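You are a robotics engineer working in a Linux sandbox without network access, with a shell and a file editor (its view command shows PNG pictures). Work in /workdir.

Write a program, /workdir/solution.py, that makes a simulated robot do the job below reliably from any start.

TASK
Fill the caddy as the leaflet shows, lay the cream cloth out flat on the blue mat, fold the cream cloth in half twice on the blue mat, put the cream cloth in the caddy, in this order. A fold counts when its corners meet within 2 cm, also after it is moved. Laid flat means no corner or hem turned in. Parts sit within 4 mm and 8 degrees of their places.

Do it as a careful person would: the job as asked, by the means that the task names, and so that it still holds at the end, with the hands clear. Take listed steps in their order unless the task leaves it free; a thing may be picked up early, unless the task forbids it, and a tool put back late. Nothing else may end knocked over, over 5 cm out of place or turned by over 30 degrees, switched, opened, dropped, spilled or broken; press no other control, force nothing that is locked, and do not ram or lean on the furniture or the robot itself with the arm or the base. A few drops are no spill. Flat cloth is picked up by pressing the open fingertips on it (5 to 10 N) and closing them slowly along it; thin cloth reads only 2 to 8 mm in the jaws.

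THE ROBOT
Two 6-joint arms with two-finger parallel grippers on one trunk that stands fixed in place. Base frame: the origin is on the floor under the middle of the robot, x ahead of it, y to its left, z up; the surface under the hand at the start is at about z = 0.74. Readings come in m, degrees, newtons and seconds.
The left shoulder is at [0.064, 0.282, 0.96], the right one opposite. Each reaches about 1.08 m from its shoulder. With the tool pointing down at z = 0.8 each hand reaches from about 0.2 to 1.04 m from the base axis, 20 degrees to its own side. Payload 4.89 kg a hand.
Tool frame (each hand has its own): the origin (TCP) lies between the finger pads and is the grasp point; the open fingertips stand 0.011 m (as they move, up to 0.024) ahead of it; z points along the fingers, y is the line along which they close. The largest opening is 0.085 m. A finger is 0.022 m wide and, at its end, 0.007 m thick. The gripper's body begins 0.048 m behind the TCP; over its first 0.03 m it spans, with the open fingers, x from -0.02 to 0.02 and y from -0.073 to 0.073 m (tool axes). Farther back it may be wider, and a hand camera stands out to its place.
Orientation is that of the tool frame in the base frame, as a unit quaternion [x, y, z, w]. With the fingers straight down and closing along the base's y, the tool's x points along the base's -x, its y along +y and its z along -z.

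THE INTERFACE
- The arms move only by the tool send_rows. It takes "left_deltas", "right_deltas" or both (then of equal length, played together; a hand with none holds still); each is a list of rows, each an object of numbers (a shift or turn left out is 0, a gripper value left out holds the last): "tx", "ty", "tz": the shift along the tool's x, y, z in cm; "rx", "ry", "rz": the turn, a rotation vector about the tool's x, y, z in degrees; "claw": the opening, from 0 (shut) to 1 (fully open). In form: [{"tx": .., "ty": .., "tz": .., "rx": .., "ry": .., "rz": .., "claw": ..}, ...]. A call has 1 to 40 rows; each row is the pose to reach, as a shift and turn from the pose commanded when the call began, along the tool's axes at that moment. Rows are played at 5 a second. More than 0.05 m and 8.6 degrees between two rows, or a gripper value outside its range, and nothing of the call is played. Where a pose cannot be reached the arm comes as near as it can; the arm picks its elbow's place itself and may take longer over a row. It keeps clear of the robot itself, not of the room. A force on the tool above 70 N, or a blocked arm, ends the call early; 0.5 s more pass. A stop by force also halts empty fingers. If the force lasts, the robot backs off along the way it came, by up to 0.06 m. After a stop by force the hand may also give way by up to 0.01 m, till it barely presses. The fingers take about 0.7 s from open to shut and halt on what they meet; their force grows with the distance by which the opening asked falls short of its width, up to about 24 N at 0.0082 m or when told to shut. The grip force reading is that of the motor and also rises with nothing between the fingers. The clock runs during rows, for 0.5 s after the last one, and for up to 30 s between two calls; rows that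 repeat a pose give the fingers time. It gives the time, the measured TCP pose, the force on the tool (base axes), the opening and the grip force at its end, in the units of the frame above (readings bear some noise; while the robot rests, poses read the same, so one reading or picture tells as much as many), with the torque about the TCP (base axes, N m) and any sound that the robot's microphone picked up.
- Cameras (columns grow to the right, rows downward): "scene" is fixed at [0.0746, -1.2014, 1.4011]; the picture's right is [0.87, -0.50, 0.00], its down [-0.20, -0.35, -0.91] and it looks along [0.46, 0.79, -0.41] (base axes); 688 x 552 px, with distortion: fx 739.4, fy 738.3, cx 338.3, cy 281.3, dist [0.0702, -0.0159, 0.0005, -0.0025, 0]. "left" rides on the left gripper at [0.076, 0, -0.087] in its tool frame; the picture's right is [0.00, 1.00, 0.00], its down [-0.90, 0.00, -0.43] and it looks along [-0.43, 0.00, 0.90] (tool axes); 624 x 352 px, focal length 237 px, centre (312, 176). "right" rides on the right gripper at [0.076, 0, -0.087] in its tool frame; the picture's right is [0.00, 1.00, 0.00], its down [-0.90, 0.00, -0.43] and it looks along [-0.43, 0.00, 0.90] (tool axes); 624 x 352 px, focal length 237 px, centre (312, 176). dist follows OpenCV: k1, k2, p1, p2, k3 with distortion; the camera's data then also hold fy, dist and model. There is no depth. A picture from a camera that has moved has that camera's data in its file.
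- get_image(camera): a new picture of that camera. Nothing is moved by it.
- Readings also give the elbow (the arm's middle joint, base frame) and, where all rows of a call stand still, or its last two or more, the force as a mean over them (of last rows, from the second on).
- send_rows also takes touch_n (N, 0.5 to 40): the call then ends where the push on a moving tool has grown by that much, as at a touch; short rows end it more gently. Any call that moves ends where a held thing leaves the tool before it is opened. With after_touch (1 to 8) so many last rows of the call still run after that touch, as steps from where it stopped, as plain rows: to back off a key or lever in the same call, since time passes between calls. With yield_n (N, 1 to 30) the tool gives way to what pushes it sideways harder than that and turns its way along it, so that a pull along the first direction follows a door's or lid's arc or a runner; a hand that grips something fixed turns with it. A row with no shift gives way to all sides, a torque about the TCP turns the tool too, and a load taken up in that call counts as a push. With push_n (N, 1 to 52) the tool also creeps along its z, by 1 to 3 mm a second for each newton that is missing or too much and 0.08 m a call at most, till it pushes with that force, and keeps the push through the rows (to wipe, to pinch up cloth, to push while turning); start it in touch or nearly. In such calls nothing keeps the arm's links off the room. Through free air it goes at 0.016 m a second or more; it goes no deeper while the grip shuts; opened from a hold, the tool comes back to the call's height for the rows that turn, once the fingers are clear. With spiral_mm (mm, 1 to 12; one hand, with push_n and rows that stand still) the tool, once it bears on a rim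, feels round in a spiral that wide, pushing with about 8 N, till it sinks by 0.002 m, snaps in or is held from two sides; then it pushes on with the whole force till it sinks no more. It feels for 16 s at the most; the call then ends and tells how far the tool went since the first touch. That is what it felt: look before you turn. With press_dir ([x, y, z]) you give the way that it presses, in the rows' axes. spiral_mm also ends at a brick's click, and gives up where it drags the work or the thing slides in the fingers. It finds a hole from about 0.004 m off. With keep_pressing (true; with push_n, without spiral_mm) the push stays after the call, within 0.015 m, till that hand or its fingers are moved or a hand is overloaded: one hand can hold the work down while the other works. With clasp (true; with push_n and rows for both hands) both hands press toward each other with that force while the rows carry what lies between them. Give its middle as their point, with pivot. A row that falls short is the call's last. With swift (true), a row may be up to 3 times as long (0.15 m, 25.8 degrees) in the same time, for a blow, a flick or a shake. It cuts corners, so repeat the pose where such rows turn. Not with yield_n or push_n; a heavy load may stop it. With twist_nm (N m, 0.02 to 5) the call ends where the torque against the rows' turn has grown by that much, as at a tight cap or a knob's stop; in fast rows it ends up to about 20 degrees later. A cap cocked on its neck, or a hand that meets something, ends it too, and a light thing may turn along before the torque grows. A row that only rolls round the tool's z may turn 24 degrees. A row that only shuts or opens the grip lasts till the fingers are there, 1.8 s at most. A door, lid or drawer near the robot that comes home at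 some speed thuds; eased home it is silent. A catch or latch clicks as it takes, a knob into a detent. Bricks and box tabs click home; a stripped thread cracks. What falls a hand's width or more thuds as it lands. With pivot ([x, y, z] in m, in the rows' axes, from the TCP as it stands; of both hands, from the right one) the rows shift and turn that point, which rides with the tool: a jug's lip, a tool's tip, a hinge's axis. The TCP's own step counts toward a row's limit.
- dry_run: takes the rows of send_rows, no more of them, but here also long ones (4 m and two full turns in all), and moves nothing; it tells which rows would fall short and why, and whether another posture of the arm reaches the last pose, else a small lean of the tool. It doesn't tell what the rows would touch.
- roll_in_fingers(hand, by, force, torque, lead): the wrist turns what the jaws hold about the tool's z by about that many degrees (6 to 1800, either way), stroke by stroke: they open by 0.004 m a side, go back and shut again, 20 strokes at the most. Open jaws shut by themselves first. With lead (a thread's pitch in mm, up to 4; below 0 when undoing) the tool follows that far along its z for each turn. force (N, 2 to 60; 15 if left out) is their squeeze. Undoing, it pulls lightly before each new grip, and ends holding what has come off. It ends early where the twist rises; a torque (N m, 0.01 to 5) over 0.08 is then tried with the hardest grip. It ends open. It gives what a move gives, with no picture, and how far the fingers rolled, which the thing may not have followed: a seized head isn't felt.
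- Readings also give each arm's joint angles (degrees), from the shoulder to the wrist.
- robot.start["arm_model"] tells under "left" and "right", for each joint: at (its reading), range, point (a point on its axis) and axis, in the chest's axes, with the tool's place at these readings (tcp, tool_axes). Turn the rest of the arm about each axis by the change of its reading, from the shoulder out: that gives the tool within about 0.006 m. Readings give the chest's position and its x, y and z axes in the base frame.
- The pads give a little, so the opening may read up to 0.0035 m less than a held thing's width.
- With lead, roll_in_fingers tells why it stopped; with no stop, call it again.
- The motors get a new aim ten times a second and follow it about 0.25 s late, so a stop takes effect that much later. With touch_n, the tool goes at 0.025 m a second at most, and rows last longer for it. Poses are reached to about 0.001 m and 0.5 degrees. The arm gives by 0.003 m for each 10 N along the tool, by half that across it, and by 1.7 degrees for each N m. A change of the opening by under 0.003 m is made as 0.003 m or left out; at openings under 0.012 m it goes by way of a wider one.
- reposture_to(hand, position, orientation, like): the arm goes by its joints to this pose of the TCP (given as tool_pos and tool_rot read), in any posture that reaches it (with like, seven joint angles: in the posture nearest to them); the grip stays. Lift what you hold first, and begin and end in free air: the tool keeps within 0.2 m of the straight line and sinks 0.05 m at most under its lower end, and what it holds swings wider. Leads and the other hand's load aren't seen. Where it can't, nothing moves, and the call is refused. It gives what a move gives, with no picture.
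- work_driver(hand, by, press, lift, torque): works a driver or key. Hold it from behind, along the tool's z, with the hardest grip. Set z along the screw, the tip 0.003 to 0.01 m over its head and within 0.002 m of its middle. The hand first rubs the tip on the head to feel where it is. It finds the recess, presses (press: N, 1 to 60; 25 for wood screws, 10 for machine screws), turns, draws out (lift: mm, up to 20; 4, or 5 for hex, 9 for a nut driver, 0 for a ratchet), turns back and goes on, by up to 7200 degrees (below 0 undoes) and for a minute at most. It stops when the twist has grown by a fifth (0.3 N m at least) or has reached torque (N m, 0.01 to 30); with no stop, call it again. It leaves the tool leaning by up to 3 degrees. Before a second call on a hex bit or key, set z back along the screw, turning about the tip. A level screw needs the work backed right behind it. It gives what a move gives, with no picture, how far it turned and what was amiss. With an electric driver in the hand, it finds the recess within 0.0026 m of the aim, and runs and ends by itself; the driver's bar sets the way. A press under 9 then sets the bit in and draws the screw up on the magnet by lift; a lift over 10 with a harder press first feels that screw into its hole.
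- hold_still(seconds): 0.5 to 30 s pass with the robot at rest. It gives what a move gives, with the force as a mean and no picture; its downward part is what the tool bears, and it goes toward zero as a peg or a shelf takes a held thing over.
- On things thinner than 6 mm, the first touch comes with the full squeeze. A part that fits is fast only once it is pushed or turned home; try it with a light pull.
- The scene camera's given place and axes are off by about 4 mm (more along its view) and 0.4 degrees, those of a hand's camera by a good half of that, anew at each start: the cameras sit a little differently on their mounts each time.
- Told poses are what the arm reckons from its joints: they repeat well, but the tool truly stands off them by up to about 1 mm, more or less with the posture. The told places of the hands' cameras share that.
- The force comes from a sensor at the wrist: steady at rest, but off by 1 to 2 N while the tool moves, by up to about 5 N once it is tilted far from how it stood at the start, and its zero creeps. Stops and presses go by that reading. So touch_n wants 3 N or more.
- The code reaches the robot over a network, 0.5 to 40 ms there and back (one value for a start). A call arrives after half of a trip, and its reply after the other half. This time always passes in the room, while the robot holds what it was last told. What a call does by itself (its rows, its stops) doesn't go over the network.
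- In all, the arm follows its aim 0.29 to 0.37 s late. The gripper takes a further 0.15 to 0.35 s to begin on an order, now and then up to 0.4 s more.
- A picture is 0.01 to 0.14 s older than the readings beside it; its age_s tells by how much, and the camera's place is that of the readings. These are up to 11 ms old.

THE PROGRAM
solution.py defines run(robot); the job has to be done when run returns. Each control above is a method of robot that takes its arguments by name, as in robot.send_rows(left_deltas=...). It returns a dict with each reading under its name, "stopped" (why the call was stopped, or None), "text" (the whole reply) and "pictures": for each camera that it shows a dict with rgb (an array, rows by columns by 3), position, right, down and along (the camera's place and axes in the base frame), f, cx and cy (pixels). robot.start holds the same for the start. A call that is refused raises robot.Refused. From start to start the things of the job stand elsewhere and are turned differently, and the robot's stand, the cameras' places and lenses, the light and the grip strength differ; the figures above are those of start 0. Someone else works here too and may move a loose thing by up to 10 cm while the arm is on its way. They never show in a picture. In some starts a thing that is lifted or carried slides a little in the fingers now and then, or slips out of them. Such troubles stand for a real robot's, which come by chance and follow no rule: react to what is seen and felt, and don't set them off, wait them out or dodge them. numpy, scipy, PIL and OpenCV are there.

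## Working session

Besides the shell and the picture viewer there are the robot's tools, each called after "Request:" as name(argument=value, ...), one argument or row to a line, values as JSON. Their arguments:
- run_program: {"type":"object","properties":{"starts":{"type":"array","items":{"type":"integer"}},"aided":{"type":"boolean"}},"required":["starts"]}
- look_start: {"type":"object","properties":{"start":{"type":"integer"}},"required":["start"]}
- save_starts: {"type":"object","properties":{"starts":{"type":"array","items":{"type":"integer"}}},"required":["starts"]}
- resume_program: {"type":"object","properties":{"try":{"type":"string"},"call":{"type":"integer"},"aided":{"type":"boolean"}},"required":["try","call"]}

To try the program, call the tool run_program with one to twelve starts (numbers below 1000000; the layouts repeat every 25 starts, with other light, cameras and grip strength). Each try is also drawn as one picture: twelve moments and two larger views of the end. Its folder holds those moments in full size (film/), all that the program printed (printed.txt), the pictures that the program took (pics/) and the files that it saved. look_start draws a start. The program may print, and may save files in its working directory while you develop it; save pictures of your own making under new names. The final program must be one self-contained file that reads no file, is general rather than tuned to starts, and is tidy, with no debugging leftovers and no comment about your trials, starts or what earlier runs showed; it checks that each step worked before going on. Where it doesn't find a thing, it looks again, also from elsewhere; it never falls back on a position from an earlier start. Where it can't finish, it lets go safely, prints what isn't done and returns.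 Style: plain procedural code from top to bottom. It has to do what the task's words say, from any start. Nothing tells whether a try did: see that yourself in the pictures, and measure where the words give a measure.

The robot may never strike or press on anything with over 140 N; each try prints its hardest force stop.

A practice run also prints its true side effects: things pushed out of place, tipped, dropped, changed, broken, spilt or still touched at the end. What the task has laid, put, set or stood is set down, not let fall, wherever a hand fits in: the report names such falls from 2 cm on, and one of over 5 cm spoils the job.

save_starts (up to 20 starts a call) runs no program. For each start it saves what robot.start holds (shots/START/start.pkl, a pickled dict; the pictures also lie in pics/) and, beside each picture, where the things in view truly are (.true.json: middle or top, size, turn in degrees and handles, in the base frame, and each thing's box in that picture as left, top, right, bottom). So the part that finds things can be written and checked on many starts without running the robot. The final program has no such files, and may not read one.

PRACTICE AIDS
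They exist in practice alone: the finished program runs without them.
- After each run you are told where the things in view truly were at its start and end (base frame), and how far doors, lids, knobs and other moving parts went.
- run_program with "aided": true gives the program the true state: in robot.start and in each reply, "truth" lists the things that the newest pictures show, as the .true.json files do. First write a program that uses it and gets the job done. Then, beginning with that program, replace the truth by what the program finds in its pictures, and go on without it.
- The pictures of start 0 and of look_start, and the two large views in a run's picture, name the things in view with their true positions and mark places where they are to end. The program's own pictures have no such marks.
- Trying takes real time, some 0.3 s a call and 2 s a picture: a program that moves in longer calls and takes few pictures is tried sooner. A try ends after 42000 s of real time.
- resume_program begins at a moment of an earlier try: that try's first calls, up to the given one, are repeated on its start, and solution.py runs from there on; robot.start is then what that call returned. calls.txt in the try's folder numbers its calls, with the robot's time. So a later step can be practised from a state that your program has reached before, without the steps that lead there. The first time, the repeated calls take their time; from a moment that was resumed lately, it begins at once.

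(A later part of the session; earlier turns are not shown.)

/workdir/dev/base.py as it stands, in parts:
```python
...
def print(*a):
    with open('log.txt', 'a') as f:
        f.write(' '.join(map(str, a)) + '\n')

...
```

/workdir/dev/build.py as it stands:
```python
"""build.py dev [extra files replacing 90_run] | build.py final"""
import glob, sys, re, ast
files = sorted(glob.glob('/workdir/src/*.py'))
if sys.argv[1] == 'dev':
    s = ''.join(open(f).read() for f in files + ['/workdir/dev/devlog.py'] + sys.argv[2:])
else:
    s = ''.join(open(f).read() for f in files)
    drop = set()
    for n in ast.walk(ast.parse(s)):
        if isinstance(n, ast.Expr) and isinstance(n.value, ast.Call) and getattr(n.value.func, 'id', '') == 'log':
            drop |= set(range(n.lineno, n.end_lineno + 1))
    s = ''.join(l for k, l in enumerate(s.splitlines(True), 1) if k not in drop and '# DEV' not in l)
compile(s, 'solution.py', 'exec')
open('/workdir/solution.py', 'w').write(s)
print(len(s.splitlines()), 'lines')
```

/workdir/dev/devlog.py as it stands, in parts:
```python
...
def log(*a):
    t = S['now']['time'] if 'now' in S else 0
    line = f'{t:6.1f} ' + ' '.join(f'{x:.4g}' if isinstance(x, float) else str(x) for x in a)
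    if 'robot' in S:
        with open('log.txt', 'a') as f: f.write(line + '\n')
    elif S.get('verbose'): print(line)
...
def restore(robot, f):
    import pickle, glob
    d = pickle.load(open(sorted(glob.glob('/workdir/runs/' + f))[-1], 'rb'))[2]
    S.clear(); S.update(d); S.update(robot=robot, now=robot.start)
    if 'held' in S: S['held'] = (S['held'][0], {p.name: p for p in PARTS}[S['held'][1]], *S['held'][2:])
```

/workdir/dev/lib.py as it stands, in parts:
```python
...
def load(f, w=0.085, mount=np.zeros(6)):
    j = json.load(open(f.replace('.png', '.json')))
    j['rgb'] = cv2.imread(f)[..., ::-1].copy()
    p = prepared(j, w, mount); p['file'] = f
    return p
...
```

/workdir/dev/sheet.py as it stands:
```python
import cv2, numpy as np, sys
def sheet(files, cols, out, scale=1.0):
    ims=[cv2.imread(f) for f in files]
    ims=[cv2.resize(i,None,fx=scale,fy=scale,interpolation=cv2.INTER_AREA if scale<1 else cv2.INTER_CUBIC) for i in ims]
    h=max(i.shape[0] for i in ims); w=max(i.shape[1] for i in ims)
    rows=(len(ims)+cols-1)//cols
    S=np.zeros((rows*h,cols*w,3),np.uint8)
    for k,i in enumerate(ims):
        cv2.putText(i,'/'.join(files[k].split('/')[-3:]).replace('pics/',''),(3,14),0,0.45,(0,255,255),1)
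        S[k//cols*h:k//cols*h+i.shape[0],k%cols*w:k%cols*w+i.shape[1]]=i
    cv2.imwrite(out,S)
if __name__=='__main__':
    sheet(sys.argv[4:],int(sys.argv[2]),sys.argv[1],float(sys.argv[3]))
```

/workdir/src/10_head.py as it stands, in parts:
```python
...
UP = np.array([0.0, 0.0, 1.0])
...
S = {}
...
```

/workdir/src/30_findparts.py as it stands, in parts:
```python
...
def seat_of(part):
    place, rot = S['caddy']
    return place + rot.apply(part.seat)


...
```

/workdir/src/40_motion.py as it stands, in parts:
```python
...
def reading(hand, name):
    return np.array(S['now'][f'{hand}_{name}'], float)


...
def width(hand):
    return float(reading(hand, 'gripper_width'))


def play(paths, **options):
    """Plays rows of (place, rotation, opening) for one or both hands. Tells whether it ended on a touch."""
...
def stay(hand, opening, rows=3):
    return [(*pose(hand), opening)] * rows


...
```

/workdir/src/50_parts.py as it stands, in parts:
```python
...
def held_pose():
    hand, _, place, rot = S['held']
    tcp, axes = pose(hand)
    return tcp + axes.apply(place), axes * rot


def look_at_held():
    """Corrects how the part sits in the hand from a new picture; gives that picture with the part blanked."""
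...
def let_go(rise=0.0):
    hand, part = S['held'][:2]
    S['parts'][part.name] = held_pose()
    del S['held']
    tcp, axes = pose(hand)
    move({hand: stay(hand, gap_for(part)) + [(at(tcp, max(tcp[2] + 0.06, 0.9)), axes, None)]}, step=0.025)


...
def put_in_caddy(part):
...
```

```bash
cd /workdir; cat dev/base.py; cat dev/e9.py; cat dev/e18.py; cat dev/e19.py
```

```text
import time
import numpy as np
import cv2
from scipy.spatial.transform import Rotation as Rot

S = {}

def print(*a):
    with open('log.txt', 'a') as f:
        f.write(' '.join(map(str, a)) + '\n')

def begin(robot):
    S['robot'] = robot
    S['now'] = robot.start
    S['t0'] = time.time()

def down(yaw=0.0, lean=0.0, roll=0.0):
    return (Rot.from_euler('z', yaw, degrees=True) * Rot.from_euler('y', -lean, degrees=True) * Rot.from_euler('x', roll, degrees=True) * Rot.from_quat([0, 1, 0, 0]))

def pose(hand):
    return np.array(S['now'][hand + '_tool_pos'], float), Rot.from_quat(S['now'][hand + '_tool_rot'])

def say(tag=''):
    r = S['now']
    print(f"[{time.time()-S['t0']:.0f}s sim {r['time']:.1f}] {tag} stop={r['stopped']}")
    print('    ', *[f"{h[0]} {r[h + '_tool_pos']} F{r[h + '_contact_force']} w{r[h + '_gripper_width']} g{r[h + '_finger_force']} |" for h in ('left', 'right')])

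def play(paths, **opt):
    n = max(len(p) for p in paths.values())
    for k in range(0, n, 40):
        args = {}
        for hand, path in paths.items():
            p0, R0 = pose(hand) if k == 0 else path[min(k - 1, len(path) - 1)][:2]
            rows = []
            for i in range(k, min(k + 40, n)):
                p, R, c = path[min(i, len(path) - 1)]
                t = R0.inv().apply(p - p0) * 100
                r = (R0.inv() * R).as_rotvec(degrees=True)
                row = dict(zip(('tx', 'ty', 'tz', 'rx', 'ry', 'rz'), map(float, (*t, *r))))
                if c is not None:
                    row['claw'] = float(np.clip(c / 0.085, 0, 1))
                rows.append(row)
            args[hand + '_deltas'] = rows
        S['now'] = S['robot'].send_rows(**args, **opt)
        if S['now']['stopped']:
            break
    return S['now']

def go(step=0.045, opt={}, **goals):
    """goals: hand=[(p,R,opening),...] same number of waypoints"""
    goals = {h: (g if isinstance(g, list) else [g]) for h, g in goals.items()}
    cur = {h: pose(h) for h in goals}
    paths = {h: [] for h in goals}
    for k in range(max(len(g) for g in goals.values())):
        n = 1
        W = {}
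        for h, g in goals.items():
            w = list(g[min(k, len(g) - 1)]) + [None] * 2
            p = cur[h][0] if w[0] is None else np.array(w[0], float)
            R = cur[h][1] if w[1] is None else w[1]
            W[h] = p, R, w[2]
            n = max(n, int(np.ceil(np.linalg.norm(p - cur[h][0]) / step)), int(np.ceil(np.degrees((cur[h][1].inv() * R).magnitude()) / 8)))
        for h, (p, R, c) in W.items():
            rv = (cur[h][1].inv() * R).as_rotvec()
            for i in range(1, n + 1):
                paths[h].append((cur[h][0] + (p - cur[h][0]) * i / n, cur[h][1] * Rot.from_rotvec(rv * i / n), c))
            cur[h] = p, R
    return play(paths, **opt)

def snap(cam):
    r = S['robot'].get_image(camera=cam)
    S['img'] = r
    return r['pictures'][cam]

def truth(name, r=None):
    r = r or S.get('img') or S['now']
    return [t for t in r.get('truth', []) if t['name'] == name]

def cloth(tag=''):
    t = truth('cream cloth', S['now'])
    if t:
        print('   CLOTH', tag, t[0]['own_corners'], t[0]['lies_open'], t[0]['top_z'])
        return np.array(t[0]['own_corners'])

def pinch(spots, opening=0.04, push=7, rows=8):
    """spots: hand -> (xy, R)"""
    go(**{h: [([*p[:2], 0.80], R, opening), ([*p[:2], 0.775], R, opening)] for h, (p, R) in spots.items()})
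    say('above')
    for h, (p, R) in spots.items():
        go(**{h: ([*p[:2], 0.745], R, opening)}, step=0.005, opt=dict(touch_n=4))
        say('touch')
    play({h: [(*pose(h), opening)] * 2 + [(*pose(h), opening * (1 - (i + 1) / rows)) for i in range(rows)] + [(*pose(h), 0)] * 2 for h in spots}, push_n=push)
    say('closed')

def variant():
    import os
    return int(os.getcwd().split('start')[-1]) // 25

def pinch2(spots, push=7, rows=4):
    """spots: hand -> (xy, R, opening)"""
    go(**{h: [([*p[:2], 0.80], R, w), ([*p[:2], 0.773], R, w)] for h, (p, R, w) in spots.items()})
    play({h: [(*pose(h), w)] * 4 for h, (p, R, w) in spots.items()}, push_n=push)
    say('pressed')
    play({h: [(*pose(h), w)] * 1 + [(*pose(h), w * (1 - (i + 1) / rows)) for i in range(rows)] + [(*pose(h), 0)] * 2 for h, (p, R, w) in spots.items()}, push_n=push)
    say('closed')

def lean_x(hand, a):
    return Rot.from_euler('y', -a, degrees=True) * down(90 if hand == 'right' else -90)

def tip(p, R, c=None):
    return (np.array(p, float) - R.apply([0, 0, 0.024]), R, c)

def seq(*L):
    return {h: [b[h] for b in L] for h in L[0]}

def overview(m, tag='end'):
    go(right=([m[0] + 0.06, m[1] - 0.05, 0.98], down(0, -20), 0.085), left=([m[0], m[1] + 0.3, 1.0], down(0, 0), 0.085))
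    say(tag); C = cloth(); snap('right')
    return C

def pinch3(spots, floor, push=7, rows=3):
    """spots: hand -> (xy, R, opening)"""
    go(**{h: [tip([*p[:2], floor + 0.04], R, w), tip([*p[:2], floor + 0.004], R, w)] for h, (p, R, w) in spots.items()})
    play({h: [(*pose(h), w)] * 5 + [(*pose(h), w * (1 - (i + 1) / rows)) for i in range(rows)] + [(*pose(h), 0)] * 1 for h, (p, R, w) in spots.items()}, push_n=push)
    say('closed')


def pinch4(spots, floor, push=7, rows=6, shift=None):
    """spots: hand -> (xy, R, opening)"""
    go(**{h: [tip([*p[:2], floor + 0.04], R, w), tip([*p[:2], floor + 0.003], R, w)] for h, (p, R, w) in spots.items()})
    P = {}
    for h, (p, R, w) in spots.items():
        q, R = pose(h)
        s = np.zeros(3) if not shift else shift[h]
        P[h] = [(q, R, w)] * 5 + [(q + s * (i + 1) / rows + R.apply([0.0004 * (i % 2 == 0), 0, 0]), R, w * (1 - (i + 1) / rows)) for i in range(rows)] + [(q + s, R, 0)] * 3
    play(P, push_n=push)
    say('closed')
    print([l for l in S['now']['text'].split('\n') if not l.startswith(('left_', 'right_', 'chest', 'left j', 'right j'))])


def drag(spots, floor=0.745, push=4, step=0.008, lift=0.03):
    """spots: hand -> (xy, R, [delta xy,...])"""
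    go(**{h: [tip([*p[:2], floor + 0.035], R, 0), tip([*p[:2], floor + 0.003], R, 0)] for h, (p, R, D) in spots.items()})
    P = {h: [(*pose(h), 0)] * 4 for h in spots}
    for k in range(len(list(spots.values())[0][2])):
        n = int(np.ceil(max(np.linalg.norm(D[k]) for p, R, D in spots.values()) / step))
        for h, (p, R, D) in spots.items():
            q = P[h][-1][0]
            P[h] += [(q + np.array([*D[k], 0]) * (i + 1) / n, P[h][0][1], 0) for i in range(n)]
    play(P, push_n=push)
    say('dragged')
    go(**{h: (pose(h)[0] + [0, 0, lift], None) for h in spots})

def unit(v):
    v = np.array(v, float)
    return v / np.linalg.norm(v)

def rot2(a):
    a = np.radians(a)
    return np.array([[np.cos(a), -np.sin(a)], [np.sin(a), np.cos(a)]])

def slide(hand, p, yaw, q, yaw2, floor=0.745, push=6, step=0.012, w=0.07):
    go(**{hand: [tip([*p[:2], floor + 0.05], down(yaw), w), tip([*p[:2], floor + 0.008], down(yaw), w)]})
    z = pose(hand)[0][2]
    n = int(np.ceil(np.linalg.norm(np.subtract(q[:2], p[:2])) / step))
    P = [(*pose(hand), w)] * 4 + [(np.array([*(np.array(p[:2]) + np.subtract(q[:2], p[:2]) * (i + 1) / n), z]), down(yaw + (yaw2 - yaw) * (i + 1) / n), w) for i in range(n)]
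    play({hand: P}, push_n=push)
    say('slid')
    go(**{hand: (pose(hand)[0] + [0, 0, 0.04], None)})

def cpose(C):
    c = C[:, :2].mean(0)
    e = unit(C[3][:2] - C[2][:2])
    return e, np.array([e[1], -e[0]]), np.degrees(np.arctan2(-e[0], e[1]))

def ahead(w):
    return 0.024 - 0.013 * (w / 0.085) ** 2.6

def tipw(p, R, w):
    return (np.array(p, float) - R.apply([0, 0, ahead(w)]), R, w)

def press(spots, floor, push):
    """spots: hand -> (xy, R, w)"""
    go(**{h: [tipw([*p[:2], floor + 0.04], R, w), tipw([*p[:2], floor + 0.003], R, w)] for h, (p, R, w) in spots.items()})
    for _ in range(4):
        play({h: [(*pose(h), w)] * 3 for h, (p, R, w) in spots.items()}, push_n=push, **pdir(spots))
        if all(S['now'][h + '_contact_force'][2] > push * 0.5 for h in spots):
            break

def pdir(spots):
    h = list(spots)[0]
    if abs(spots[h][1].apply([0, 0, 1])[2]) > 0.999:
        return {}
    return dict(press_dir=[float(x) for x in spots[h][1].inv().apply([0, 0, -1])])

def slide(hand, p, yaw, q, yaw2, floor=0.745, push=6, step=0.012, w=0.07):
    press({hand: (p, down(yaw), w)}, floor, push)
    z = pose(hand)[0][2]
    n = int(np.ceil(np.linalg.norm(np.subtract(q[:2], p[:2])) / step))
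    P = [(np.array([*(np.array(p[:2]) + np.subtract(q[:2], p[:2]) * (i + 1) / n), z]), down(yaw + (yaw2 - yaw) * (i + 1) / n), w) for i in range(n)]
    play({hand: P}, push_n=push)
    say('slid')
    go(**{hand: (pose(hand)[0] + [0, 0, 0.04], None)})

def wg(tag):
    r = S['now']
    print('   ', tag, r['time'], *[f"{h[0]}: w{r[h + '_gripper_width']} g{r[h + '_finger_force']} z{r[h + '_tool_pos'][2]} Fz{r[h + '_contact_force'][2]}" for h in ('left', 'right')], r['stopped'] or '')

def pinch5(spots, floor, push=7, rows=1, again=True):
    press(spots, floor, push)
    P = {}
    for h, (p, R, w) in spots.items():
        q, R = pose(h)
        P[h] = [(q + R.apply([0.0004 * (i % 2 == 0), 0, 0]), R, w * (1 - (i + 1) / rows)) for i in range(rows)] + [(q, R, 0)] * 3
    play(P, push_n=push, **pdir(spots))
    wg('closed')
    if again and min(S['now'][h + '_finger_force'] for h in spots) < 20:
        play({h: [(*pose(h), 0.013 if S['now'][h + '_finger_force'] < 20 else 0)] + [(*pose(h), 0)] * 3 for h in spots})
        wg('again')

def floor_xy(pic, uv, z):
    uv = np.atleast_2d(uv).astype(float)
    d = np.array(pic['along']) + np.outer((uv[:, 0] - pic['cx']) / pic['f'], pic['right']) + np.outer((uv[:, 1] - pic['cy']) / pic['f'], pic['down'])
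    o = np.array(pic['position'])
    return (o + d * ((z - o[2]) / d[:, 2])[:, None])[:, :2]

def ortho(pic, c, half, z, res=0.001):
    """rows = +x, cols = +y"""
    xs = c[0] + np.arange(-half[0], half[0], res); ys = c[1] + np.arange(-half[1], half[1], res)
    X, Y = np.meshgrid(xs, ys, indexing='ij')
    d = np.stack([X, Y, np.full_like(X, z)], -1) - pic['position']
    k = pic['f'] / np.maximum(d @ pic['along'], 1e-3)
    return cv2.remap(pic['rgb'], (pic['cx'] + k * (d @ pic['right'])).astype(np.float32), (pic['cy'] + k * (d @ pic['down'])).astype(np.float32), cv2.INTER_LINEAR), xs, ys

def corners():
    return np.array(truth('cream cloth')[0]['own_corners'])

def near_edge(pic, c):
    im, xs, ys = ortho(pic, c, (0.04, 0.01), 0.745)
    v = im.astype(float).mean(1); v = v[:, 0] - v[:, 2]
    return xs[np.argmax(v > (v[0] + v[-1]) / 2)]

def tilt(lean, roll=0, yaw=0):
    return Rot.from_euler('x', roll, degrees=True) * Rot.from_euler('y', -lean, degrees=True) * down(yaw)

def corner_tip(p, R, w):
    """p: where the lowest corner of the fingertip is to be"""
    x = R.apply([0.011, 0, 0])
    x = x * (-1 if x[2] > 0 else 1) * min(1, abs(x[2]) / 0.001)
    return tipw(np.array(p) - x, R, w)

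def edge_push(hand, x, d, R, w=0.04, floor=0.746, push=8, gap=0.006, n=5):
    """x: point on the edge, d: inward direction"""
    p = np.array(x[:2]) + np.array(d) * (w / 2 - gap)
    go(**{hand: ([*p, 0.83], R, w)})
    press({hand: (p, R, w)}, floor, push)
    q = pose(hand)[0]; s = np.array([*d, 0]) * w / 2
    play({hand: [(q + s * (i + 1) / n, R, w * (1 - (i + 1) / n)) for i in range(n)] + [(q + s, R, 0)] * 4}, push_n=push)
    wg('edge pushed')
    if S['now'][hand + '_finger_force'] < 20:
        play({hand: [(*pose(hand), 0.013)] + [(*pose(hand), 0)] * 3})
        wg('again')

def outline(pic, c, half=(0.2, 0.24)):
    im, xs, ys = ortho(pic, c, half, 0.746)
    v = im.astype(int)
    mask = ((v[..., 0] - v[..., 2] > 0) & (v[..., 0] > 90)).astype(np.uint8)
    return mask, xs, ys

def spread(C):
    return int(1000 * max(np.linalg.norm(a - b) for a in C for b in C))

def report(tag):
    t = truth('cream cloth', S['now']) or truth('cream cloth')
    C = np.array(t[0]['own_corners'])
    print('  ', tag, np.round(C.mean(0), 3), np.round((C - C.mean(0)) * 1000).astype(int).tolist(), 'spread', spread(C), 'open', t[0]['lies_open'], 'top', t[0]['top_z'])
    return C

def text():
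    print([l for l in S['now']['text'].split('\n') if not l.startswith(('left_', 'right_', 'chest', 'left j', 'right j', 'time'))])

def edge_push2(spots, w=0.036, floor=0.745, push=8, gap=0.006, n=5):
    """spots: hand -> (point on the edge, inward direction, R)"""
    P0 = {h: np.array([*(np.array(x[:2]) + np.array(d) * (w / 2 - gap)), floor]) for h, (x, d, R) in spots.items()}
    go(**{h: [corner_tip(P0[h] + [0, 0, 0.04], R, w), corner_tip(P0[h] + [0, 0, 0.003], R, w)] for h, (x, d, R) in spots.items()})
    for _ in range(5):
        play({h: [(*pose(h), w)] * 3 for h in spots}, push_n=push)
        if all(S['now'][h + '_contact_force'][2] > push * 0.5 for h in spots):
            break
    P = {}
    for h, (x, d, R) in spots.items():
        q = pose(h)[0]; s = np.array([*d, 0]) * w / 2
        P[h] = [(q + s * (i + 1) / n, R, w * (1 - (i + 1) / n)) for i in range(n)] + [(q + s, R, 0)] * 4
    play(P, push_n=push)
    wg('edge pushed')
    if min(S['now'][h + '_finger_force'] for h in spots) < 20:
        play({h: [(*pose(h), 0.013 if S['now'][h + '_finger_force'] < 20 else 0)] + [(*pose(h), 0)] * 3 for h in spots})
        wg('again')

H = (('right', -1), ('left', 1))

def mat_mask(pic, m, z=0.746):
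    im, xs, ys = ortho(pic, m, (0.175, 0.205), z)
    v = cv2.GaussianBlur(im.astype(np.float32), (0, 0), 0.7)
    d = (v[..., 0] - v[..., 2]) / (v[..., 0] + v[..., 2] + 1)
    mask = ((d > -0.04) & (v.max(-1) > 70)).astype(np.uint8)
    n, lab, st, _ = cv2.connectedComponentsWithStats(mask)
    k = 1 + np.argmax(st[1:, 4])
    i, j = np.nonzero(lab == k)
    return xs[i], ys[j]

def squeeze(hands):
    for _ in range(2):
        if min(S['now'][h + '_finger_force'] for h in hands) < 20:
            play({h: [(*pose(h), 0.013 if S['now'][h + '_finger_force'] < 20 else 0)] + [(*pose(h), 0)] * 3 for h in hands})
            wg('again')

def bear(hands, w, push):
    for _ in range(5):
        play({h: [(*pose(h), w)] * 3 for h in hands}, push_n=push)
        if all(S['now'][h + '_contact_force'][2] > push * 0.6 for h in hands):
            break

def to_strip(robot, xs=-0.07):
    C = cloth()
    m = np.array(truth('blue mat', robot.start)[0]['top'])
    e, n, yaw = cpose(C)
    p = (C[2][:2] + C[3][:2]) / 2 - 0.025 * n
    go(left=([*p, 0.92], down(yaw)), right=([0.5, m[1] - 0.15, 0.98], down(0)))
    slide('left', p, yaw, [m[0] + 0.08, p[1] + 0.035], 0, floor=0.741)
    C = cloth()
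    a, b = (C[1][:2] + C[2][:2]) / 2, (C[0][:2] + C[3][:2]) / 2
    e = unit(b - a); yaw = np.degrees(np.arctan2(-e[0], e[1]))
    ib, w = 0.018, 0.034
    a, b = a + ib * e, b - ib * e
    Ra, Rb = down(yaw + 90), down(yaw - 90)
    go(right=([*a, 0.86], Ra), left=([*b, 0.86], Rb))
    pinch5(dict(right=(a, Ra, w), left=(b, Rb, w)), 0.741, 7, 1)
    d = np.linalg.norm(a - b) / 2
    def both(x, z, c=0, y=m[1], lean=0): return {h: tip([x, y + s * d, z], lean_x(h, lean), c) for h, s in H}
    L = 0.141 - w / 2
    x0 = m[0] + xs - 0.02
    go(**seq(dict(right=tip([*a, 0.76 + L], Ra, 0), left=tip([*b, 0.76 + L], Rb, 0)), both(x0 - 0.03, 0.76 + L)), step=0.03)
    x = x0 + L + 0.02
    go(**seq(both(x0 - 0.01, 0.745 + L), both(x0 + L - 0.03, 0.79, lean=-15), both(x, 0.756, lean=-30)), step=0.015)
    go(**seq(*[both(x, 0.756, 0.015, lean=-30)] * 2, both(x + 0.03, 0.78, 0.015, lean=-30), both(x + 0.03, 0.82, 0.015, lean=-20)), step=0.015)
    C = overview(m, 'fold1')
    return m, C

def runno():
    import os
    return int(os.path.basename(os.getcwd()).split('_')[0])

def run(robot):
    begin(robot)
    C = cloth()
    v = variant()
    m = truth('blue mat', robot.start)[0]['top']
    e = unit(C[3][:2] - C[2][:2]); n = np.array([e[1], -e[0]])
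    yaw = np.degrees(np.arctan2(n[1], n[0]))
    H = (('right', -1), ('left', 1))
    if v in (0, 1, 2, 3):
        ia, ib, w = [0.03, 0.05, 0.04, 0.06][v], 0.022, 0.034
        a = C[2][:2] - ia * n + ib * e
        b = C[3][:2] - ia * n - ib * e
        Ra, Rb = down(yaw + 90), down(yaw - 90)
        go(right=([*a, 0.90], Ra), left=([*b, 0.90], Rb))
        pinch4(dict(right=(a, Ra, w), left=(b, Rb, w)), 0.741, 7, 3)
        a, b = pose('right')[0][:2], pose('left')[0][:2]
        d = np.linalg.norm(a - b) / 2 - 0.001
        def both(x, z, c=0, y=m[1], lean=0): return {h: tip([x, y + s * d, z], lean_x(h, lean), c) for h, s in H}
        L = 0.282 - ia - 0.015
        x0 = m[0] - 0.141 - 0.03 + [0.03, -0.01, -0.01, -0.01][v]
        go(**seq(dict(right=tip([*a, 0.77], Ra, 0), left=tip([*b, 0.77], Rb, 0)), both(0.55, 0.76 + L, y=(a[1] + b[1]) / 2), both(x0 - 0.06, 0.765 + L)), step=0.04)
        go(**seq(both(x0 - 0.03, 0.745 + L), both(x0 + L - 0.06, 0.80), both(x0 + L + 0.005, 0.80)), step=0.025)
        say('laid'); cloth()
        if v == 0:
            go(**seq(both(x0 + L + 0.04, 0.752)), step=0.01)
            go(**seq(both(x0 + L + 0.04, 0.752, 0.03), both(x0 + L + 0.04, 0.752, 0.03), both(x0 + L + 0.04, 0.752, 0.03), both(x0 + L + 0.04, 0.81, 0.03)))
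        elif v in (1, 3):
            f = ia - 0.015
            go(**seq(both(x0 + L + 0.01, 0.745 + f), both(x0 + L + 0.01 - 0.8 * f, 0.753)), step=0.01)
            x = x0 + L + 0.01 - 0.8 * f
            cloth('down')
            go(**seq(both(x, 0.753, 0.03), both(x, 0.753, 0.03), both(x, 0.753, 0.03), both(x, 0.81, 0.03)))
        else:
            go(**seq(both(x0 + L + 0.005, 0.79, lean=45)))
            go(**seq(both(x0 + L + 0.005, 0.754, lean=45)), step=0.01)
            cloth('down'); snap('scene')
            x = x0 + L + 0.005
            go(**seq(both(x, 0.758, 0.015, lean=45), both(x, 0.758, 0.015, lean=45), both(x, 0.758, 0.015, lean=45), both(x - 0.04, 0.80, 0.015, lean=45), both(x - 0.04, 0.82, 0.015)))
        say('released'); C = cloth(); snap('right'); snap('left')
        if v == 0:
            drag(dict(right=(C[1][:2] + [0.015, 0.02], down(90), [[-0.06, 0]]), left=(C[0][:2] + [0.015, -0.02], down(-90), [[-0.06, 0]])))
        else:
            drag(dict(right=(C[2][:2] + [-0.005, 0.02], down(90), [[0.06, -0.003]]), left=(C[3][:2] + [-0.005, -0.02], down(-90), [[0.06, 0.003]])))
        overview(m)
    if v == 4:
        a = C[2][:2] - 0.015 * n + 0.015 * e
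        b = C[3][:2] - 0.015 * n - 0.015 * e
        go(right=([*a, 0.90], down(90)), left=([*b, 0.90], down(-90)))
        print(m, a, b)
        drag(dict(right=(a, down(90), [[0.03, -0.05]]), left=(b, down(-90), [[0.03, -0.05]])), floor=0.742)
        C = cloth()
        a = C[2][:2] - 0.012 * n + 0.012 * e
        go(left=([0.6, 0.45, 0.95], down(0)))
        drag(dict(right=(a, down(90), [[m[0] + 0.13 - a[0], -0.04], [0, m[1] - 0.16 - a[1] + 0.04]])), step=0.012)
        overview(m)
    if v == 5:
        ia, ib, w = 0.014, 0.07, 0.034
        a = C[2][:2] - ia * n + ib * e
        b = C[3][:2] - ia * n - ib * e
        Ra, Rb = down(yaw), down(yaw)
        go(right=([*a, 0.90], Ra), left=([*b, 0.90], Rb))
        k = w / 2
        pinch4(dict(right=(a, Ra, w), left=(b, Rb, w)), 0.741, 7, 3, dict(right=np.array([*(k * e), 0]), left=np.array([*(-k * e), 0])))
        a, b = pose('right')[0][:2], pose('left')[0][:2]
        d = np.linalg.norm(a - b) / 2 - 0.001
        def both(x, z, c=0, y=m[1], dd=0): return {h: tip([x, y + s * (d + dd), z], down(0), c) for h, s in H}
        go(**seq(dict(right=tip([*a, 0.80], Ra, 0), left=tip([*b, 0.80], Rb, 0)), both(m[0] + 0.09, 0.85, y=m[1] + 0.1), both(m[0] + 0.1, 0.83), both(m[0] + 0.14, 0.79), both(m[0] + 0.135, 0.749)), step=0.02)
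        cloth('down'); snap('right'); snap('left')
        play({h: [(*pose(h), 0)] * 4 + [(pose(h)[0] + [0, s * k * (i + 1) / 5, 0], pose(h)[1], w * (i + 1) / 5) for i in range(5)] + [(pose(h)[0] + [0, s * k, 0], pose(h)[1], w)] * 2 for h, s in H}, push_n=5)
        go(**{h: (pose(h)[0] + [0, 0, 0.08], None) for h in ('left', 'right')})
        overview(m)

def run(robot):
    begin(robot)
    v = variant()
    m, C = to_strip(robot, -0.14)
    X, Y = mat_mask(S['img']['pictures']['right'], m)
    yc = C[:, 1].mean()
    k = np.abs(Y - yc) < 0.02
    xn, xf = np.percentile(X[k], 0.5), np.percentile(X[k], 99.5)
    print('edges', xn, xf, yc, (np.percentile(Y, 0.3) + np.percentile(Y, 99.7)) / 2)
    A, B, c0, push, second, gx = [(0, -22, -0.007, 7, 0, 0.03), (6, -16, 0.003, 7, 0, 0.05), (0, -22, 0.003, 7, 0, 0.07), (6, -16, 0.003, 7, 0.015, 0.04), (3, -19, 0.002, 10, 0, 0.02), (0, -22, -0.007, 7, 0.02, 0.04)][v]
    w = 0.034
    sp = dict(left=tilt(A), right=tilt(B))
    P = dict(left=np.array([xn + c0 + (0.011 if A == 0 else 0), yc, 0.745]), right=np.array([xf - 0.008, yc, 0.746]))
    go(right=corner_tip(P['right'] + [0.03, 0, 0.08], sp['right'], w), left=corner_tip(P['left'] + [-0.03, 0.15, 0.1], sp['left'], w))
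    go(**{h: [corner_tip(P[h] + [0, 0, 0.04], sp[h], w), corner_tip(P[h] + [0, 0, 0.003], sp[h], w)] for h in sp})
    bear(sp, w, push); snap('left')
    play({h: [(*pose(h), 0)] * 5 for h in sp}, push_n=push)
    wg('closed'); squeeze(sp)
    if second:
        q, R = pose('left')
        go(left=[(q + [0, 0, 0.004], R, 0.016)] * 2 + [(q + [second, 0, 0.004], R, 0.016), (q + [second, 0, 0.002], R, 0.016)] + [(q + [second, 0, 0.002], R, 0)] * 3, step=0.007)
        wg('second'); text(); squeeze(sp)
    snap('left')
    print(np.round((corners() - C)[:, :2] * 1000).tolist())
    L = 0.17 - w / 2
    T = {h: pose(h)[0] + pose(h)[1].apply([0, 0, 0.024]) for h in sp}
    def both(y, z, c=0, roll=0): return {h: tip([T[h][0], y, z], Rot.from_euler('x', roll, degrees=True) * sp[h], c) for h in sp}
    y0 = m[1] - 0.17
    go(**seq(both(yc, 0.765 + L), both(y0 - 0.02, 0.765 + L)), step=0.02)
    report('hang'); text()
    y = y0 + L + 0.04
    go(**seq(both(y0, 0.745 + L), both(y0 + L - 0.03, 0.79, 0, -10), both(y, 0.756, 0, -20)), step=0.012)
    report('laid'); text()
    go(**seq(*[both(y, 0.756, 0.02, -20)] * 2, both(y + 0.02, 0.785, 0.02, -20), both(y + 0.02, 0.84, 0.02, -10)), step=0.015)
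    go(left=([0.45, 0.2, 0.95], down(0)))
    overview(m, 'fold2'); report('fold2')
    X, Y = mat_mask(S['img']['pictures']['right'], m)
    x = np.percentile(X[Y < Y.min() + 0.04], 2) + gx
    ye = np.percentile(Y[np.abs(X - x) < 0.012], 0.3)
    R = tilt(0, -5)
    w = 0.05
    p = np.array([x, ye + w / 2 - 0.006, 0.7465])
    go(right=[tipw(p + [0, 0, 0.05], R, w), tipw(p + [0, 0, 0.004], R, w)])
    bear(['right'], w, 8)
    q = pose('right')[0]; s = np.array([0, w / 2, 0]); n = 6
    play(dict(right=[(q + s * (i + 1) / n, R, w * (1 - (i + 1) / n)) for i in range(n)] + [(q + s, R, 0)] * 4), push_n=8)
    wg('edge'); squeeze(['right']); report('edge'); snap('right')
    T = pose('right')[0] - [0, 0, 0.024]
    b = m[:2] + [-0.052, -0.37]
    def one(y, z, c=0, roll=0, x=b[0] - 0.07 + gx): return tip([x, y, z], tilt(0, roll), c)
    go(right=[one(T[1] - 0.01, 0.77, x=T[0]), one(b[1] + 0.17, 0.81, 0, 10), one(b[1] + 0.10, 0.81, 0, 10), one(b[1] + 0.03, 0.79, 0, 10), one(b[1] - 0.02, 0.775, 0, 20), one(b[1] - 0.075, 0.758, 0, 25)], step=0.015)
    report('laid'); text()
    y = b[1] - 0.075
    go(right=[one(y, 0.758, 0.025, 25)] * 2 + [one(y - 0.015, 0.79, 0.025, 25), one(y - 0.015, 0.85, 0.025, 15)], step=0.015)
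    go(right=([b[0] + 0.06, b[1], 0.96], down(0, -20), 0.085))
    report('end'); snap('right')

def run(robot):
    begin(robot)
    roll, gx, w, mode = [(2.5, 0.045, 0.055, 'hang'), (2, 0.06, 0.06, 'low'), (2, 0.03, 0.06, 'hang')][(runno() - 25) % 3]
    m = np.array([0.675, -0.105])
    S['now'] = robot.hold_still(seconds=0.5)
    X, Y = mat_mask(snap('right'), m)
    report('start')
    x = np.percentile(X[Y < Y.min() + 0.04], 2) + gx
    ye = np.percentile(Y[np.abs(X - x) < 0.012], 0.3)
    R = tilt(0, roll)
    p = np.array([x, ye + w / 2 - 0.006, 0.7465])
    go(right=[tipw(p + [0, 0, 0.05], R, w), tipw(p + [0, 0, 0.004], R, w)])
    bear(['right'], w, 8)
    for _ in range(4):
        F, Q = S['now']['right_contact_force'], S['now']['right_torque']
        arm = (Q[0] - 0.02 * F[1]) / F[2] / (w / 2 + 0.003)
        print('bear', roll, F, Q, round(arm, 2), pose('right')[0])
        if abs(arm) < 0.5:
            break
        roll += 1.0 * np.sign(arm)
        R = tilt(0, roll)
        play(dict(right=[(pose('right')[0], R, w)] * 4), push_n=8)
    q = pose('right')[0]; s = np.array([0, 0.5, 0]); n = 5
    ws = np.linspace(w, 0.016, n + 1)[1:]
    play(dict(right=[(q + s * (w - c), R, c) for c in ws] + [(q + s * (w - 0.016), R, 0.016)] * 2), push_n=8)
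    wg('part'); print(S['now']['right_torque']); report('part'); snap('right')
    q = pose('right')[0]
    if runno() == 25:
        play(dict(right=[(q + [0, 0, 0.0007], R, None)] * 2)); wg('unloaded')
        play(dict(right=[(q + [0, 0, 0.0007], R, 0)] * 5))
    else:
        play(dict(right=[(q + [0, 0.002, 0], R, 0.002)] * 5), push_n=3); wg('2mm')
        play(dict(right=[(*pose('right'), 0)] * 4))
    wg('edge'); report('edge'); snap('right')
    T = pose('right')[0] - [0, 0, 0.024]
    b = m[:2] + [-0.052, -0.37]
    def one(y, z, c=0, roll=0, x=b[0] - 0.07 + gx): return tip([x, y, z], tilt(0, roll), c)
    if mode == 'low':
        go(right=[one(T[1] - 0.01, 0.77, x=T[0]), one(b[1] + 0.17, 0.81, 0, 10), one(b[1] + 0.10, 0.81, 0, 10), one(b[1] + 0.03, 0.79, 0, 10)], step=0.015)
        report('over'); wg('over'); snap('scene')
        if spread(corners()) > 100: return
        go(right=[one(b[1] - 0.02, 0.775, 0, 10), one(b[1] - 0.06, 0.752, 0, 0)], step=0.015)
    else:
        go(right=[one(T[1] + 0.01, 0.80, x=T[0]), one(T[1] + 0.06, 0.88, x=T[0]), one(T[1] + 0.08, 0.94, x=T[0]), one(b[1] + 0.09, 0.94)], step=0.02)
        report('hang'); wg('hang'); snap('scene')
        if spread(corners()) > 100: return
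        go(right=[one(b[1] + 0.09, 0.885), one(b[1] - 0.02, 0.79, 0, 10), one(b[1] - 0.06, 0.752, 0, 0)], step=0.015)
    report('laid'); text(); snap('right')
    y = b[1] - 0.06
    go(right=[one(y, 0.751, 0.016)] * 2 + [tipw([b[0] - 0.07 + gx, y - (c - 0.016) / 2, 0.751], down(), c) for c in (0.026, 0.036, 0.046, 0.056, 0.056)] + [one(y - 0.02, 0.79, 0.056), one(y - 0.02, 0.85, 0.056)], step=0.015)
    go(right=([b[0] + 0.02, b[1], 0.90], down(0, -20), 0.085))
    report('end'); snap('right')
```

```bash
cd /workdir; grep -n "22[0-9]\.\|21[0-9]\." runs/031_start2/log.txt | head -20
cat > dev/r1.py <<'EOF'

def run(robot):
    restore(robot, '031_start2/d033*')
    part = S['held'][1]
    seat = seat_of(part)
    log('at', held_pose()[0] - seat, width('right'))
    for push in (14, 18, 22, 22, 22, 22, 22, 22):
        play({'right': stay('right', None, 6)}, push_n=push, yield_n=2)
        log('  push', push, held_pose()[0] - seat, reading('right', 'contact_force'), reading('right', 'torque'), width('right'))
        if held_pose()[0][2] - seat[2] < 0.002: break
    look_at_held()
    log(held_pose()[0] - seat)
    let_go()
    S['filled'] += 1
    S['parts'][part.name] = seat_of(part), Rot.identity()
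    try:
        put_in_caddy(STOPPER)
    except Trouble as t:
        log('GAVE UP', t)
EOF
python3 dev/build.py dev dev/r1.py
```

```text
72: 210.3   close [ 0.7244 -0.0352  0.7443] shift [-0.0006 -0.0007  0.0003] axis [0.0041 0.0021 1.    ] | err [-1.4 -0.1  0.3] tilt 0
73: 215.9   width 0.0408 33.2
74: 215.9   carry 0.02
75: 221.5    in hand 0.6157 0.6544
76: 221.5   held [ 0.6622  0.9947 -0.4425] [-0.0041 -0.0004  1.    ] | err [ 0.2 -0.1 -0.1] tilt 0
77: 221.5   caddy [0.0409 0.3561 0.    ] 0.8105 | err [0.2 0.3 0. ] tilt 0
78: 225.5   down True 0.05195 [-0.2  0.1  0.4] [-0.02  0.    0.03]
79: 227.3   push [ 0.0007 -0.0002  0.0519] [-0.5 -1.   9.2] [-0.11 -0.05  0.03]
1063 lines
```

Request:
resume_program(
  try="031_start2",
  call=124,
  aided=true,
)

```text
start 2: the program ran to its end; ended at 301 s after 38 calls; force stops 0; side effects: none; picture: runs/032_start2/film.png
truly, at the start (base frame, m): blue starch bottle middle [0.777, 0.313, 0.803], turned -34.0 degrees; yellow stain stick middle [0.881, 0.375, 0.786], turned 103.0 degrees; round clothes brush middle [0.865, 0.235, 0.793], turned -140.0 degrees; green lint roll middle [1.036, 0.256, 0.79], turned 7.0 degrees; orange stopper middle [0.704, 0.453, 0.752], turned 163.0 degrees; cream cloth middle [0.638, 0.274, 0.752], its own corners [[0.55, 0.393, 0.743], [0.557, 0.166, 0.741], [0.689, 0.156, 0.741], [0.715, 0.388, 0.741]], 41% lying open; blue mat top [0.725, -0.055, 0.744], turned -90.0 degrees; caddy top [0.673, -0.425, 0.744], turned -90.0 degrees; caddy middle [0.71, -0.425, 0.772], turned -90.0 degrees
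truly, at the end (base frame, m): blue starch bottle middle [0.818, -0.332, 0.808], turned 10.0 degrees; yellow stain stick middle [0.818, -0.391, 0.791], turned 148.0 degrees; round clothes brush middle [0.818, -0.452, 0.798], turned -95.0 degrees; green lint roll middle [0.821, -0.515, 0.795], turned 51.0 degrees; orange stopper middle [0.724, -0.035, 0.756], turned -153.0 degrees; cream cloth middle [0.638, 0.274, 0.752], its own corners [[0.55, 0.393, 0.743], [0.557, 0.166, 0.741], [0.689, 0.156, 0.741], [0.715, 0.388, 0.741]], 41% lying open; blue mat top [0.725, -0.055, 0.744], turned -90.0 degrees; caddy top [0.673, -0.425, 0.744], turned -90.0 degrees; caddy middle [0.71, -0.425, 0.772], turned -90.0 degrees
```

```bash
cd /workdir; cat runs/032_start2/log.txt; ls runs/032_start2 runs/032_start2/pics
```

```text
 225.5 at [-0.0005 -0.0008  0.0528] 0.0408
 227.3   push 14 [-0.0004 -0.0008  0.0528] [-0.6 -0.8 12.8] [-0.11  0.    0.03] 0.0408
 229.1   push 18 [-0.0004 -0.001   0.0528] [-1.4 -0.8 18.5] [-0.07  0.12  0.03] 0.0408
 230.9   push 22 [-0.0003 -0.0009  0.0528] [-2.2 -0.8 22.2] [-0.03  0.15  0.04] 0.0408
 232.8   push 22 [-0.0002 -0.0007  0.0527] [-1.5  0.5 22.2] [0.01 0.07 0.03] 0.0408
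 234.6   push 22 [-0.0002 -0.0008  0.0527] [-1.   0.5 20.1] [0.03 0.03 0.03] 0.0408
 236.4   push 22 [-0.0003 -0.0007  0.0527] [-0.8  0.4 21.9] [0.02 0.1  0.03] 0.0408
 238.2   push 22 [-0.0004 -0.0008  0.0527] [-1.   0.8 22. ] [0.04 0.07 0.03] 0.0408
 240.0   push 22 [-0.0002 -0.0009  0.0527] [-1.2  0.3 22. ] [0.04 0.06 0.03] 0.0408
 240.0    foot 0.5542 0.5839
 240.0   held [ 0.3025  0.1226 -0.1237] [ 0.0022 -0.0042  1.    ] | err [ 0.4 -1.5  0.6] tilt 0
 240.0 [ 0.0001 -0.0008  0.0526]
 243.3   grip left [0.7045 0.454  0.776 ] z [ 0.  0. -1.] yaw 60 room 0.02276
 247.4    fit stopper 2924 0.91 [0.0003 0.0002 1.    ]
 247.4   close [0.7049 0.4537 0.74  ] shift [ 0.0003 -0.0003 -0.    ] axis [0.0003 0.0002 1.    ] | err [0.9 0.7 0.5] tilt 0
 252.7   width 0.046 33.8
 256.9   carry 0.07
 262.2    foot 0 0.7455
 262.2   held [-0.2564  0.3005  0.15  ] [-0.0044  0.0029  1.    ] | err [0.  0.5 0.5] tilt 0
 264.8   set [0.0007 0.0005 0.0001]
 267.6   grip right [ 0.7256 -0.0345  0.78  ] z [ 0.  0. -1.] yaw 45 room 0.1331
 271.7    fit stopper 2454 0.87 [0.0001 0.0001 1.    ]
 271.7   close [ 0.7252 -0.0359  0.744 ] shift [-0.0004 -0.0015 -0.    ] axis [0.0001 0.0001 1.    ] | err [-0.8  0.1  0.5] tilt 0
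 277.4   width 0.046 33.5
 277.4   carry 0.02
 283.3    foot 0 0.8269
 283.3   held [ 0.2804  0.7504 -0.1104] [ 0.0031 -0.0014  1.    ] | err [-0.3 -0.1 -0.3] tilt 0
 283.3   caddy [0.3662 0.3765 0.    ] 0.8191 | err [0.5 0.3 0. ] tilt 0
 283.3   roll [0.1481 0.0043 0.    ] 0.3874 | err [ 0.6 -1.2  0. ] tilt 0
 285.2   carry 0.02
 290.3    foot 0 0.7019
 290.3   held [-0.3202 -0.2515 -0.097 ] [-0.0004 -0.005   1.    ] | err [ 0.3  0.1 -0.3] tilt 0
 292.9   set [-0.0005 -0.0003 -0.0001]
 300.1 TROUBLE the caddy has been moved [array([0.6002, 0.3455, 0.98  ]), array([ 0.7648, -0.4051,  1.0398])]
 300.1 GAVE UP the caddy has been moved
runs/032_start2:
calls.txt
d034_look_at_held.pkl
d035_pick_up.pkl
d036_look_at_held.pkl
d037_pick_up.pkl
d038_look_at_held.pkl
d039_look_at_held.pkl
d040_first_found.pkl
film
film.png
log.txt
pics
printed.txt
solution.py

runs/032_start2/pics:
164_right.json
164_right.png
167_left.json
167_left.png
174_left.json
174_left.png
180_right.json
180_right.png
187_right.json
187_right.png
190_right.json
190_right.png
196_right.json
196_right.png
197_scene.json
197_scene.png
```

```bash
cd /workdir; grep -h "width" runs/031_start{1,2,3,15,16}/log.txt; python3 dev/sheet.py view/a.png 2 1.5 runs/032_start2/pics/164_right.png runs/032_start2/pics/187_right.png; python3 -c "
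import json
for t in json.load(open('shots/2/pics/000_scene.true.json')) if False else []: print(t)
"; ls shots/2 shots/2/pics; cat shots/2/pics/*scene.true.json | head -80
```

```text
  59.2   width 0.04 31.9
  81.1   width 0.04 31.4
 105.0   width 0.0239 31.6
 125.3   width 0.0237 31.7
 150.7   width 0.038 32.1
 171.2   width 0.038 31.1
 195.2   width 0.0428 31.8
 219.3   width 0.0428 31.0
  57.0   width 0.0404 32.3
  78.3   width 0.04 33.3
 101.6   width 0.024 33.5
 123.9   width 0.024 33.9
 146.7   width 0.0379 33.7
 168.9   width 0.0379 33.6
 192.8   width 0.042 34.0
 215.9   width 0.0408 33.2
  55.9   width 0.0404 33.0
  77.1   width 0.04 32.1
 102.0   width 0.024 33.6
 122.3   width 0.024 34.2
 147.3   width 0.0384 33.6
 169.9   width 0.038 33.6
 194.1   width 0.0408 33.2
 214.6   width 0.0408 33.1
  56.0   width 0.0405 30.1
  77.6   width 0.0405 30.9
 101.3   width 0.0235 31.2
 121.9   width 0.024 30.7
 145.2   width 0.0381 30.3
 166.6   width 0.0383 30.0
 189.3   width 0.0424 30.2
 212.3   width 0.0429 29.9
  57.6   width 0.04 42.6
  81.0   width 0.0396 41.2
 110.0   width 0.0241 43.2
 133.2   width 0.0241 42.9
 158.2   width 0.0384 42.3
 178.3   width 0.0384 42.1
 202.1   width 0.0412 42.8
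 225.5   width 0.0408 41.4
shots/2:
pics
start.pkl

shots/2/pics:
000_left.json
000_left.png
000_left.true.json
000_right.json
000_right.png
000_right.true.json
000_scene.json
000_scene.png
000_scene.true.json
{"time_s": 0.0, "things": [{"name": "blue starch bottle", "centre": [0.777, 0.313, 0.803], "size": [0.042, 0.042, 0.126], "yaw": -34.0, "tilt": 0, "foot_top_z": [0.74, 0.866], "box": [193, 220, 217, 282]}, {"name": "yellow stain stick", "centre": [0.881, 0.375, 0.786], "size": [0.024, 0.024, 0.092], "yaw": 103.0, "tilt": 0, "foot_top_z": [0.74, 0.832], "box": [224, 226, 236, 267]}, {"name": "round clothes brush", "centre": [0.865, 0.235, 0.793], "size": [0.04, 0.04, 0.106], "yaw": -140.0, "tilt": 0, "foot_top_z": [0.74, 0.846], "box": [250, 228, 271, 281]}, {"name": "green lint roll", "centre": [1.036, 0.256, 0.79], "size": [0.046, 0.044, 0.1], "yaw": 7.0, "tilt": 0, "foot_top_z": [0.74, 0.84], "box": [305, 220, 325, 267]}, {"name": "orange stopper", "centre": [0.704, 0.453, 0.752], "size": [0.047, 0.047, 0.025], "yaw": 163.0, "tilt": 0, "foot_top_z": [0.74, 0.765], "box": [130, 260, 153, 275]}, {"name": "cream cloth", "centre": [0.638, 0.274, 0.752], "corners": [[0.55, 0.393, 0.743], [0.557, 0.166, 0.741], [0.689, 0.156, 0.741], [0.715, 0.388, 0.741]], "top_z": 0.781, "own_corners": [[0.55, 0.393, 0.743], [0.557, 0.166, 0.741], [0.689, 0.156, 0.741], [0.715, 0.388, 0.741]], "lies_open": 0.41, "box": [81, 272, 212, 320]}, {"name": "blue mat", "top": [0.725, -0.055, 0.744], "size": [0.42, 0.36], "yaw": -90.0}, {"name": "caddy", "top": [0.673, -0.425, 0.744], "size": [0.248, 0.214], "yaw": -90.0}, {"name": "caddy", "centre": [0.71, -0.425, 0.772], "size": [0.26, 0.3, 0.064], "yaw": -90.0, "tilt": 0, "foot_top_z": [0.74, 0.804], "box": [328, 326, 655, 511]}]}
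```

View /workdir/view/a.png

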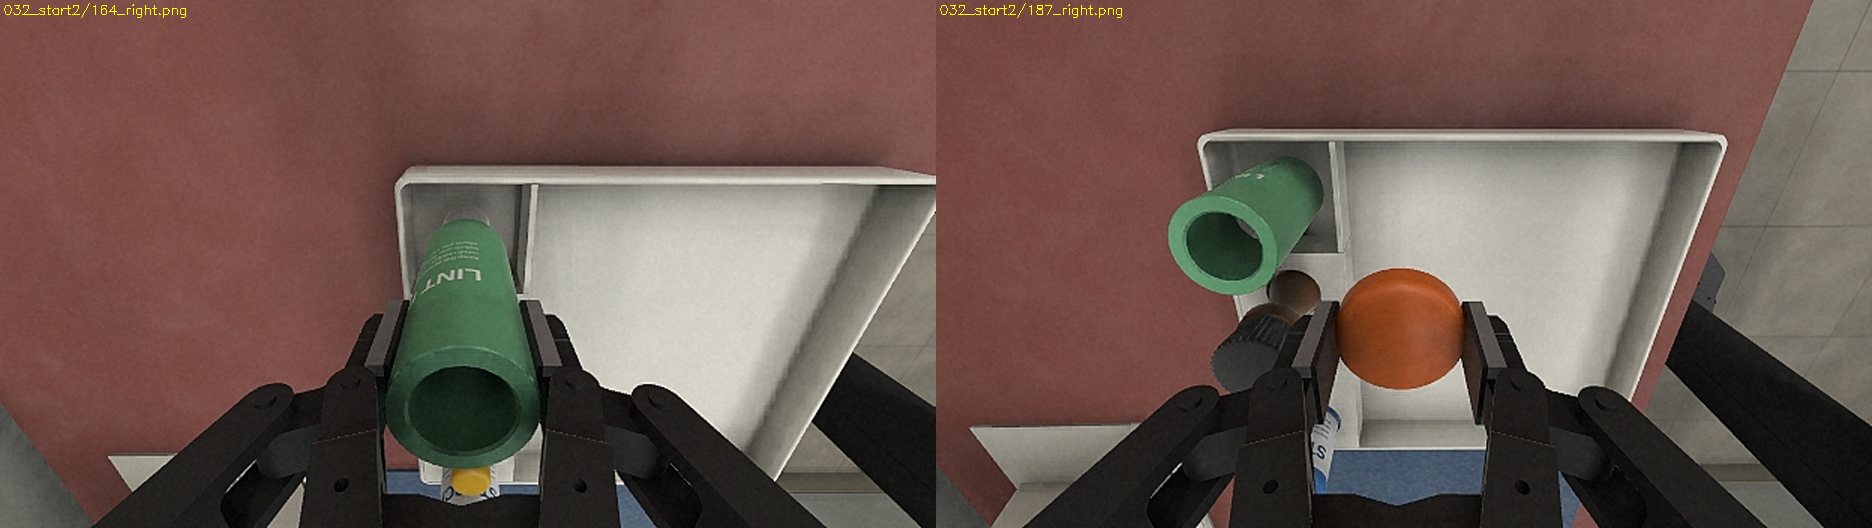

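```bash
cd /workdir; cat > dev/r1.py <<'EOF'

def run(robot):
    restore(robot, '031_start2/d033*')
    part = S['held'][1]
    seat = seat_of(part)
    log('at', held_pose()[0] - seat, width('right'))
    for opening in (0.040, 0.0415, 0.0425, 0.0435, 0.0445):
        play({'right': stay('right', 0, 2)})
        play({'right': stay('right', opening, 4)})
        log('  open', opening, width('right'), reading('right', 'finger_force'))
        play({'right': stay('right', None, 6)}, push_n=6, yield_n=2)
        log('  push', held_pose()[0] - seat, reading('right', 'contact_force'), reading('right', 'torque'), width('right'))
        look_at_held()
        if held_pose()[0][2] - seat[2] < 0.05: break
    for _ in range(6):
        play({'right': stay('right', None, 6)}, push_n=6, yield_n=2)
        log('  push', held_pose()[0] - seat, reading('right', 'contact_force'), reading('right', 'torque'), width('right'))
        if held_pose()[0][2] - seat[2] < 0.002: break
    look_at_held()
EOF
python3 dev/build.py dev dev/r1.py
```

```text
1063 lines
```

Request:
resume_program(
  try="031_start2",
  call=124,
  aided=true,
)

```text
start 2: the program ran to its end; ended at 241 s after 11 calls; force stops 0; side effects: caddy roll is still touched; picture: runs/033_start2/film.png
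truly, at the start (base frame, m): blue starch bottle middle [0.777, 0.313, 0.803], turned -34.0 degrees; yellow stain stick middle [0.881, 0.375, 0.786], turned 103.0 degrees; round clothes brush middle [0.865, 0.235, 0.793], turned -140.0 degrees; green lint roll middle [1.036, 0.256, 0.79], turned 7.0 degrees; orange stopper middle [0.704, 0.453, 0.752], turned 163.0 degrees; cream cloth middle [0.638, 0.274, 0.752], its own corners [[0.55, 0.393, 0.743], [0.557, 0.166, 0.741], [0.689, 0.156, 0.741], [0.715, 0.388, 0.741]], 41% lying open; blue mat top [0.725, -0.055, 0.744], turned -90.0 degrees; caddy top [0.673, -0.425, 0.744], turned -90.0 degrees; caddy middle [0.71, -0.425, 0.772], turned -90.0 degrees
truly, at the end (base frame, m): blue starch bottle middle [0.818, -0.332, 0.808], turned 10.0 degrees; yellow stain stick middle [0.818, -0.391, 0.791], turned 148.0 degrees; round clothes brush middle [0.818, -0.452, 0.798], turned -95.0 degrees; green lint roll middle [0.821, -0.516, 0.794], turned 52.0 degrees; orange stopper middle [0.704, 0.453, 0.752], turned 163.0 degrees; cream cloth middle [0.638, 0.274, 0.752], its own corners [[0.55, 0.393, 0.743], [0.557, 0.166, 0.741], [0.689, 0.156, 0.741], [0.715, 0.388, 0.741]], 41% lying open; blue mat top [0.725, -0.055, 0.744], turned -90.0 degrees; caddy top [0.673, -0.425, 0.744], turned -90.0 degrees; caddy middle [0.71, -0.425, 0.772], turned -90.0 degrees
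```

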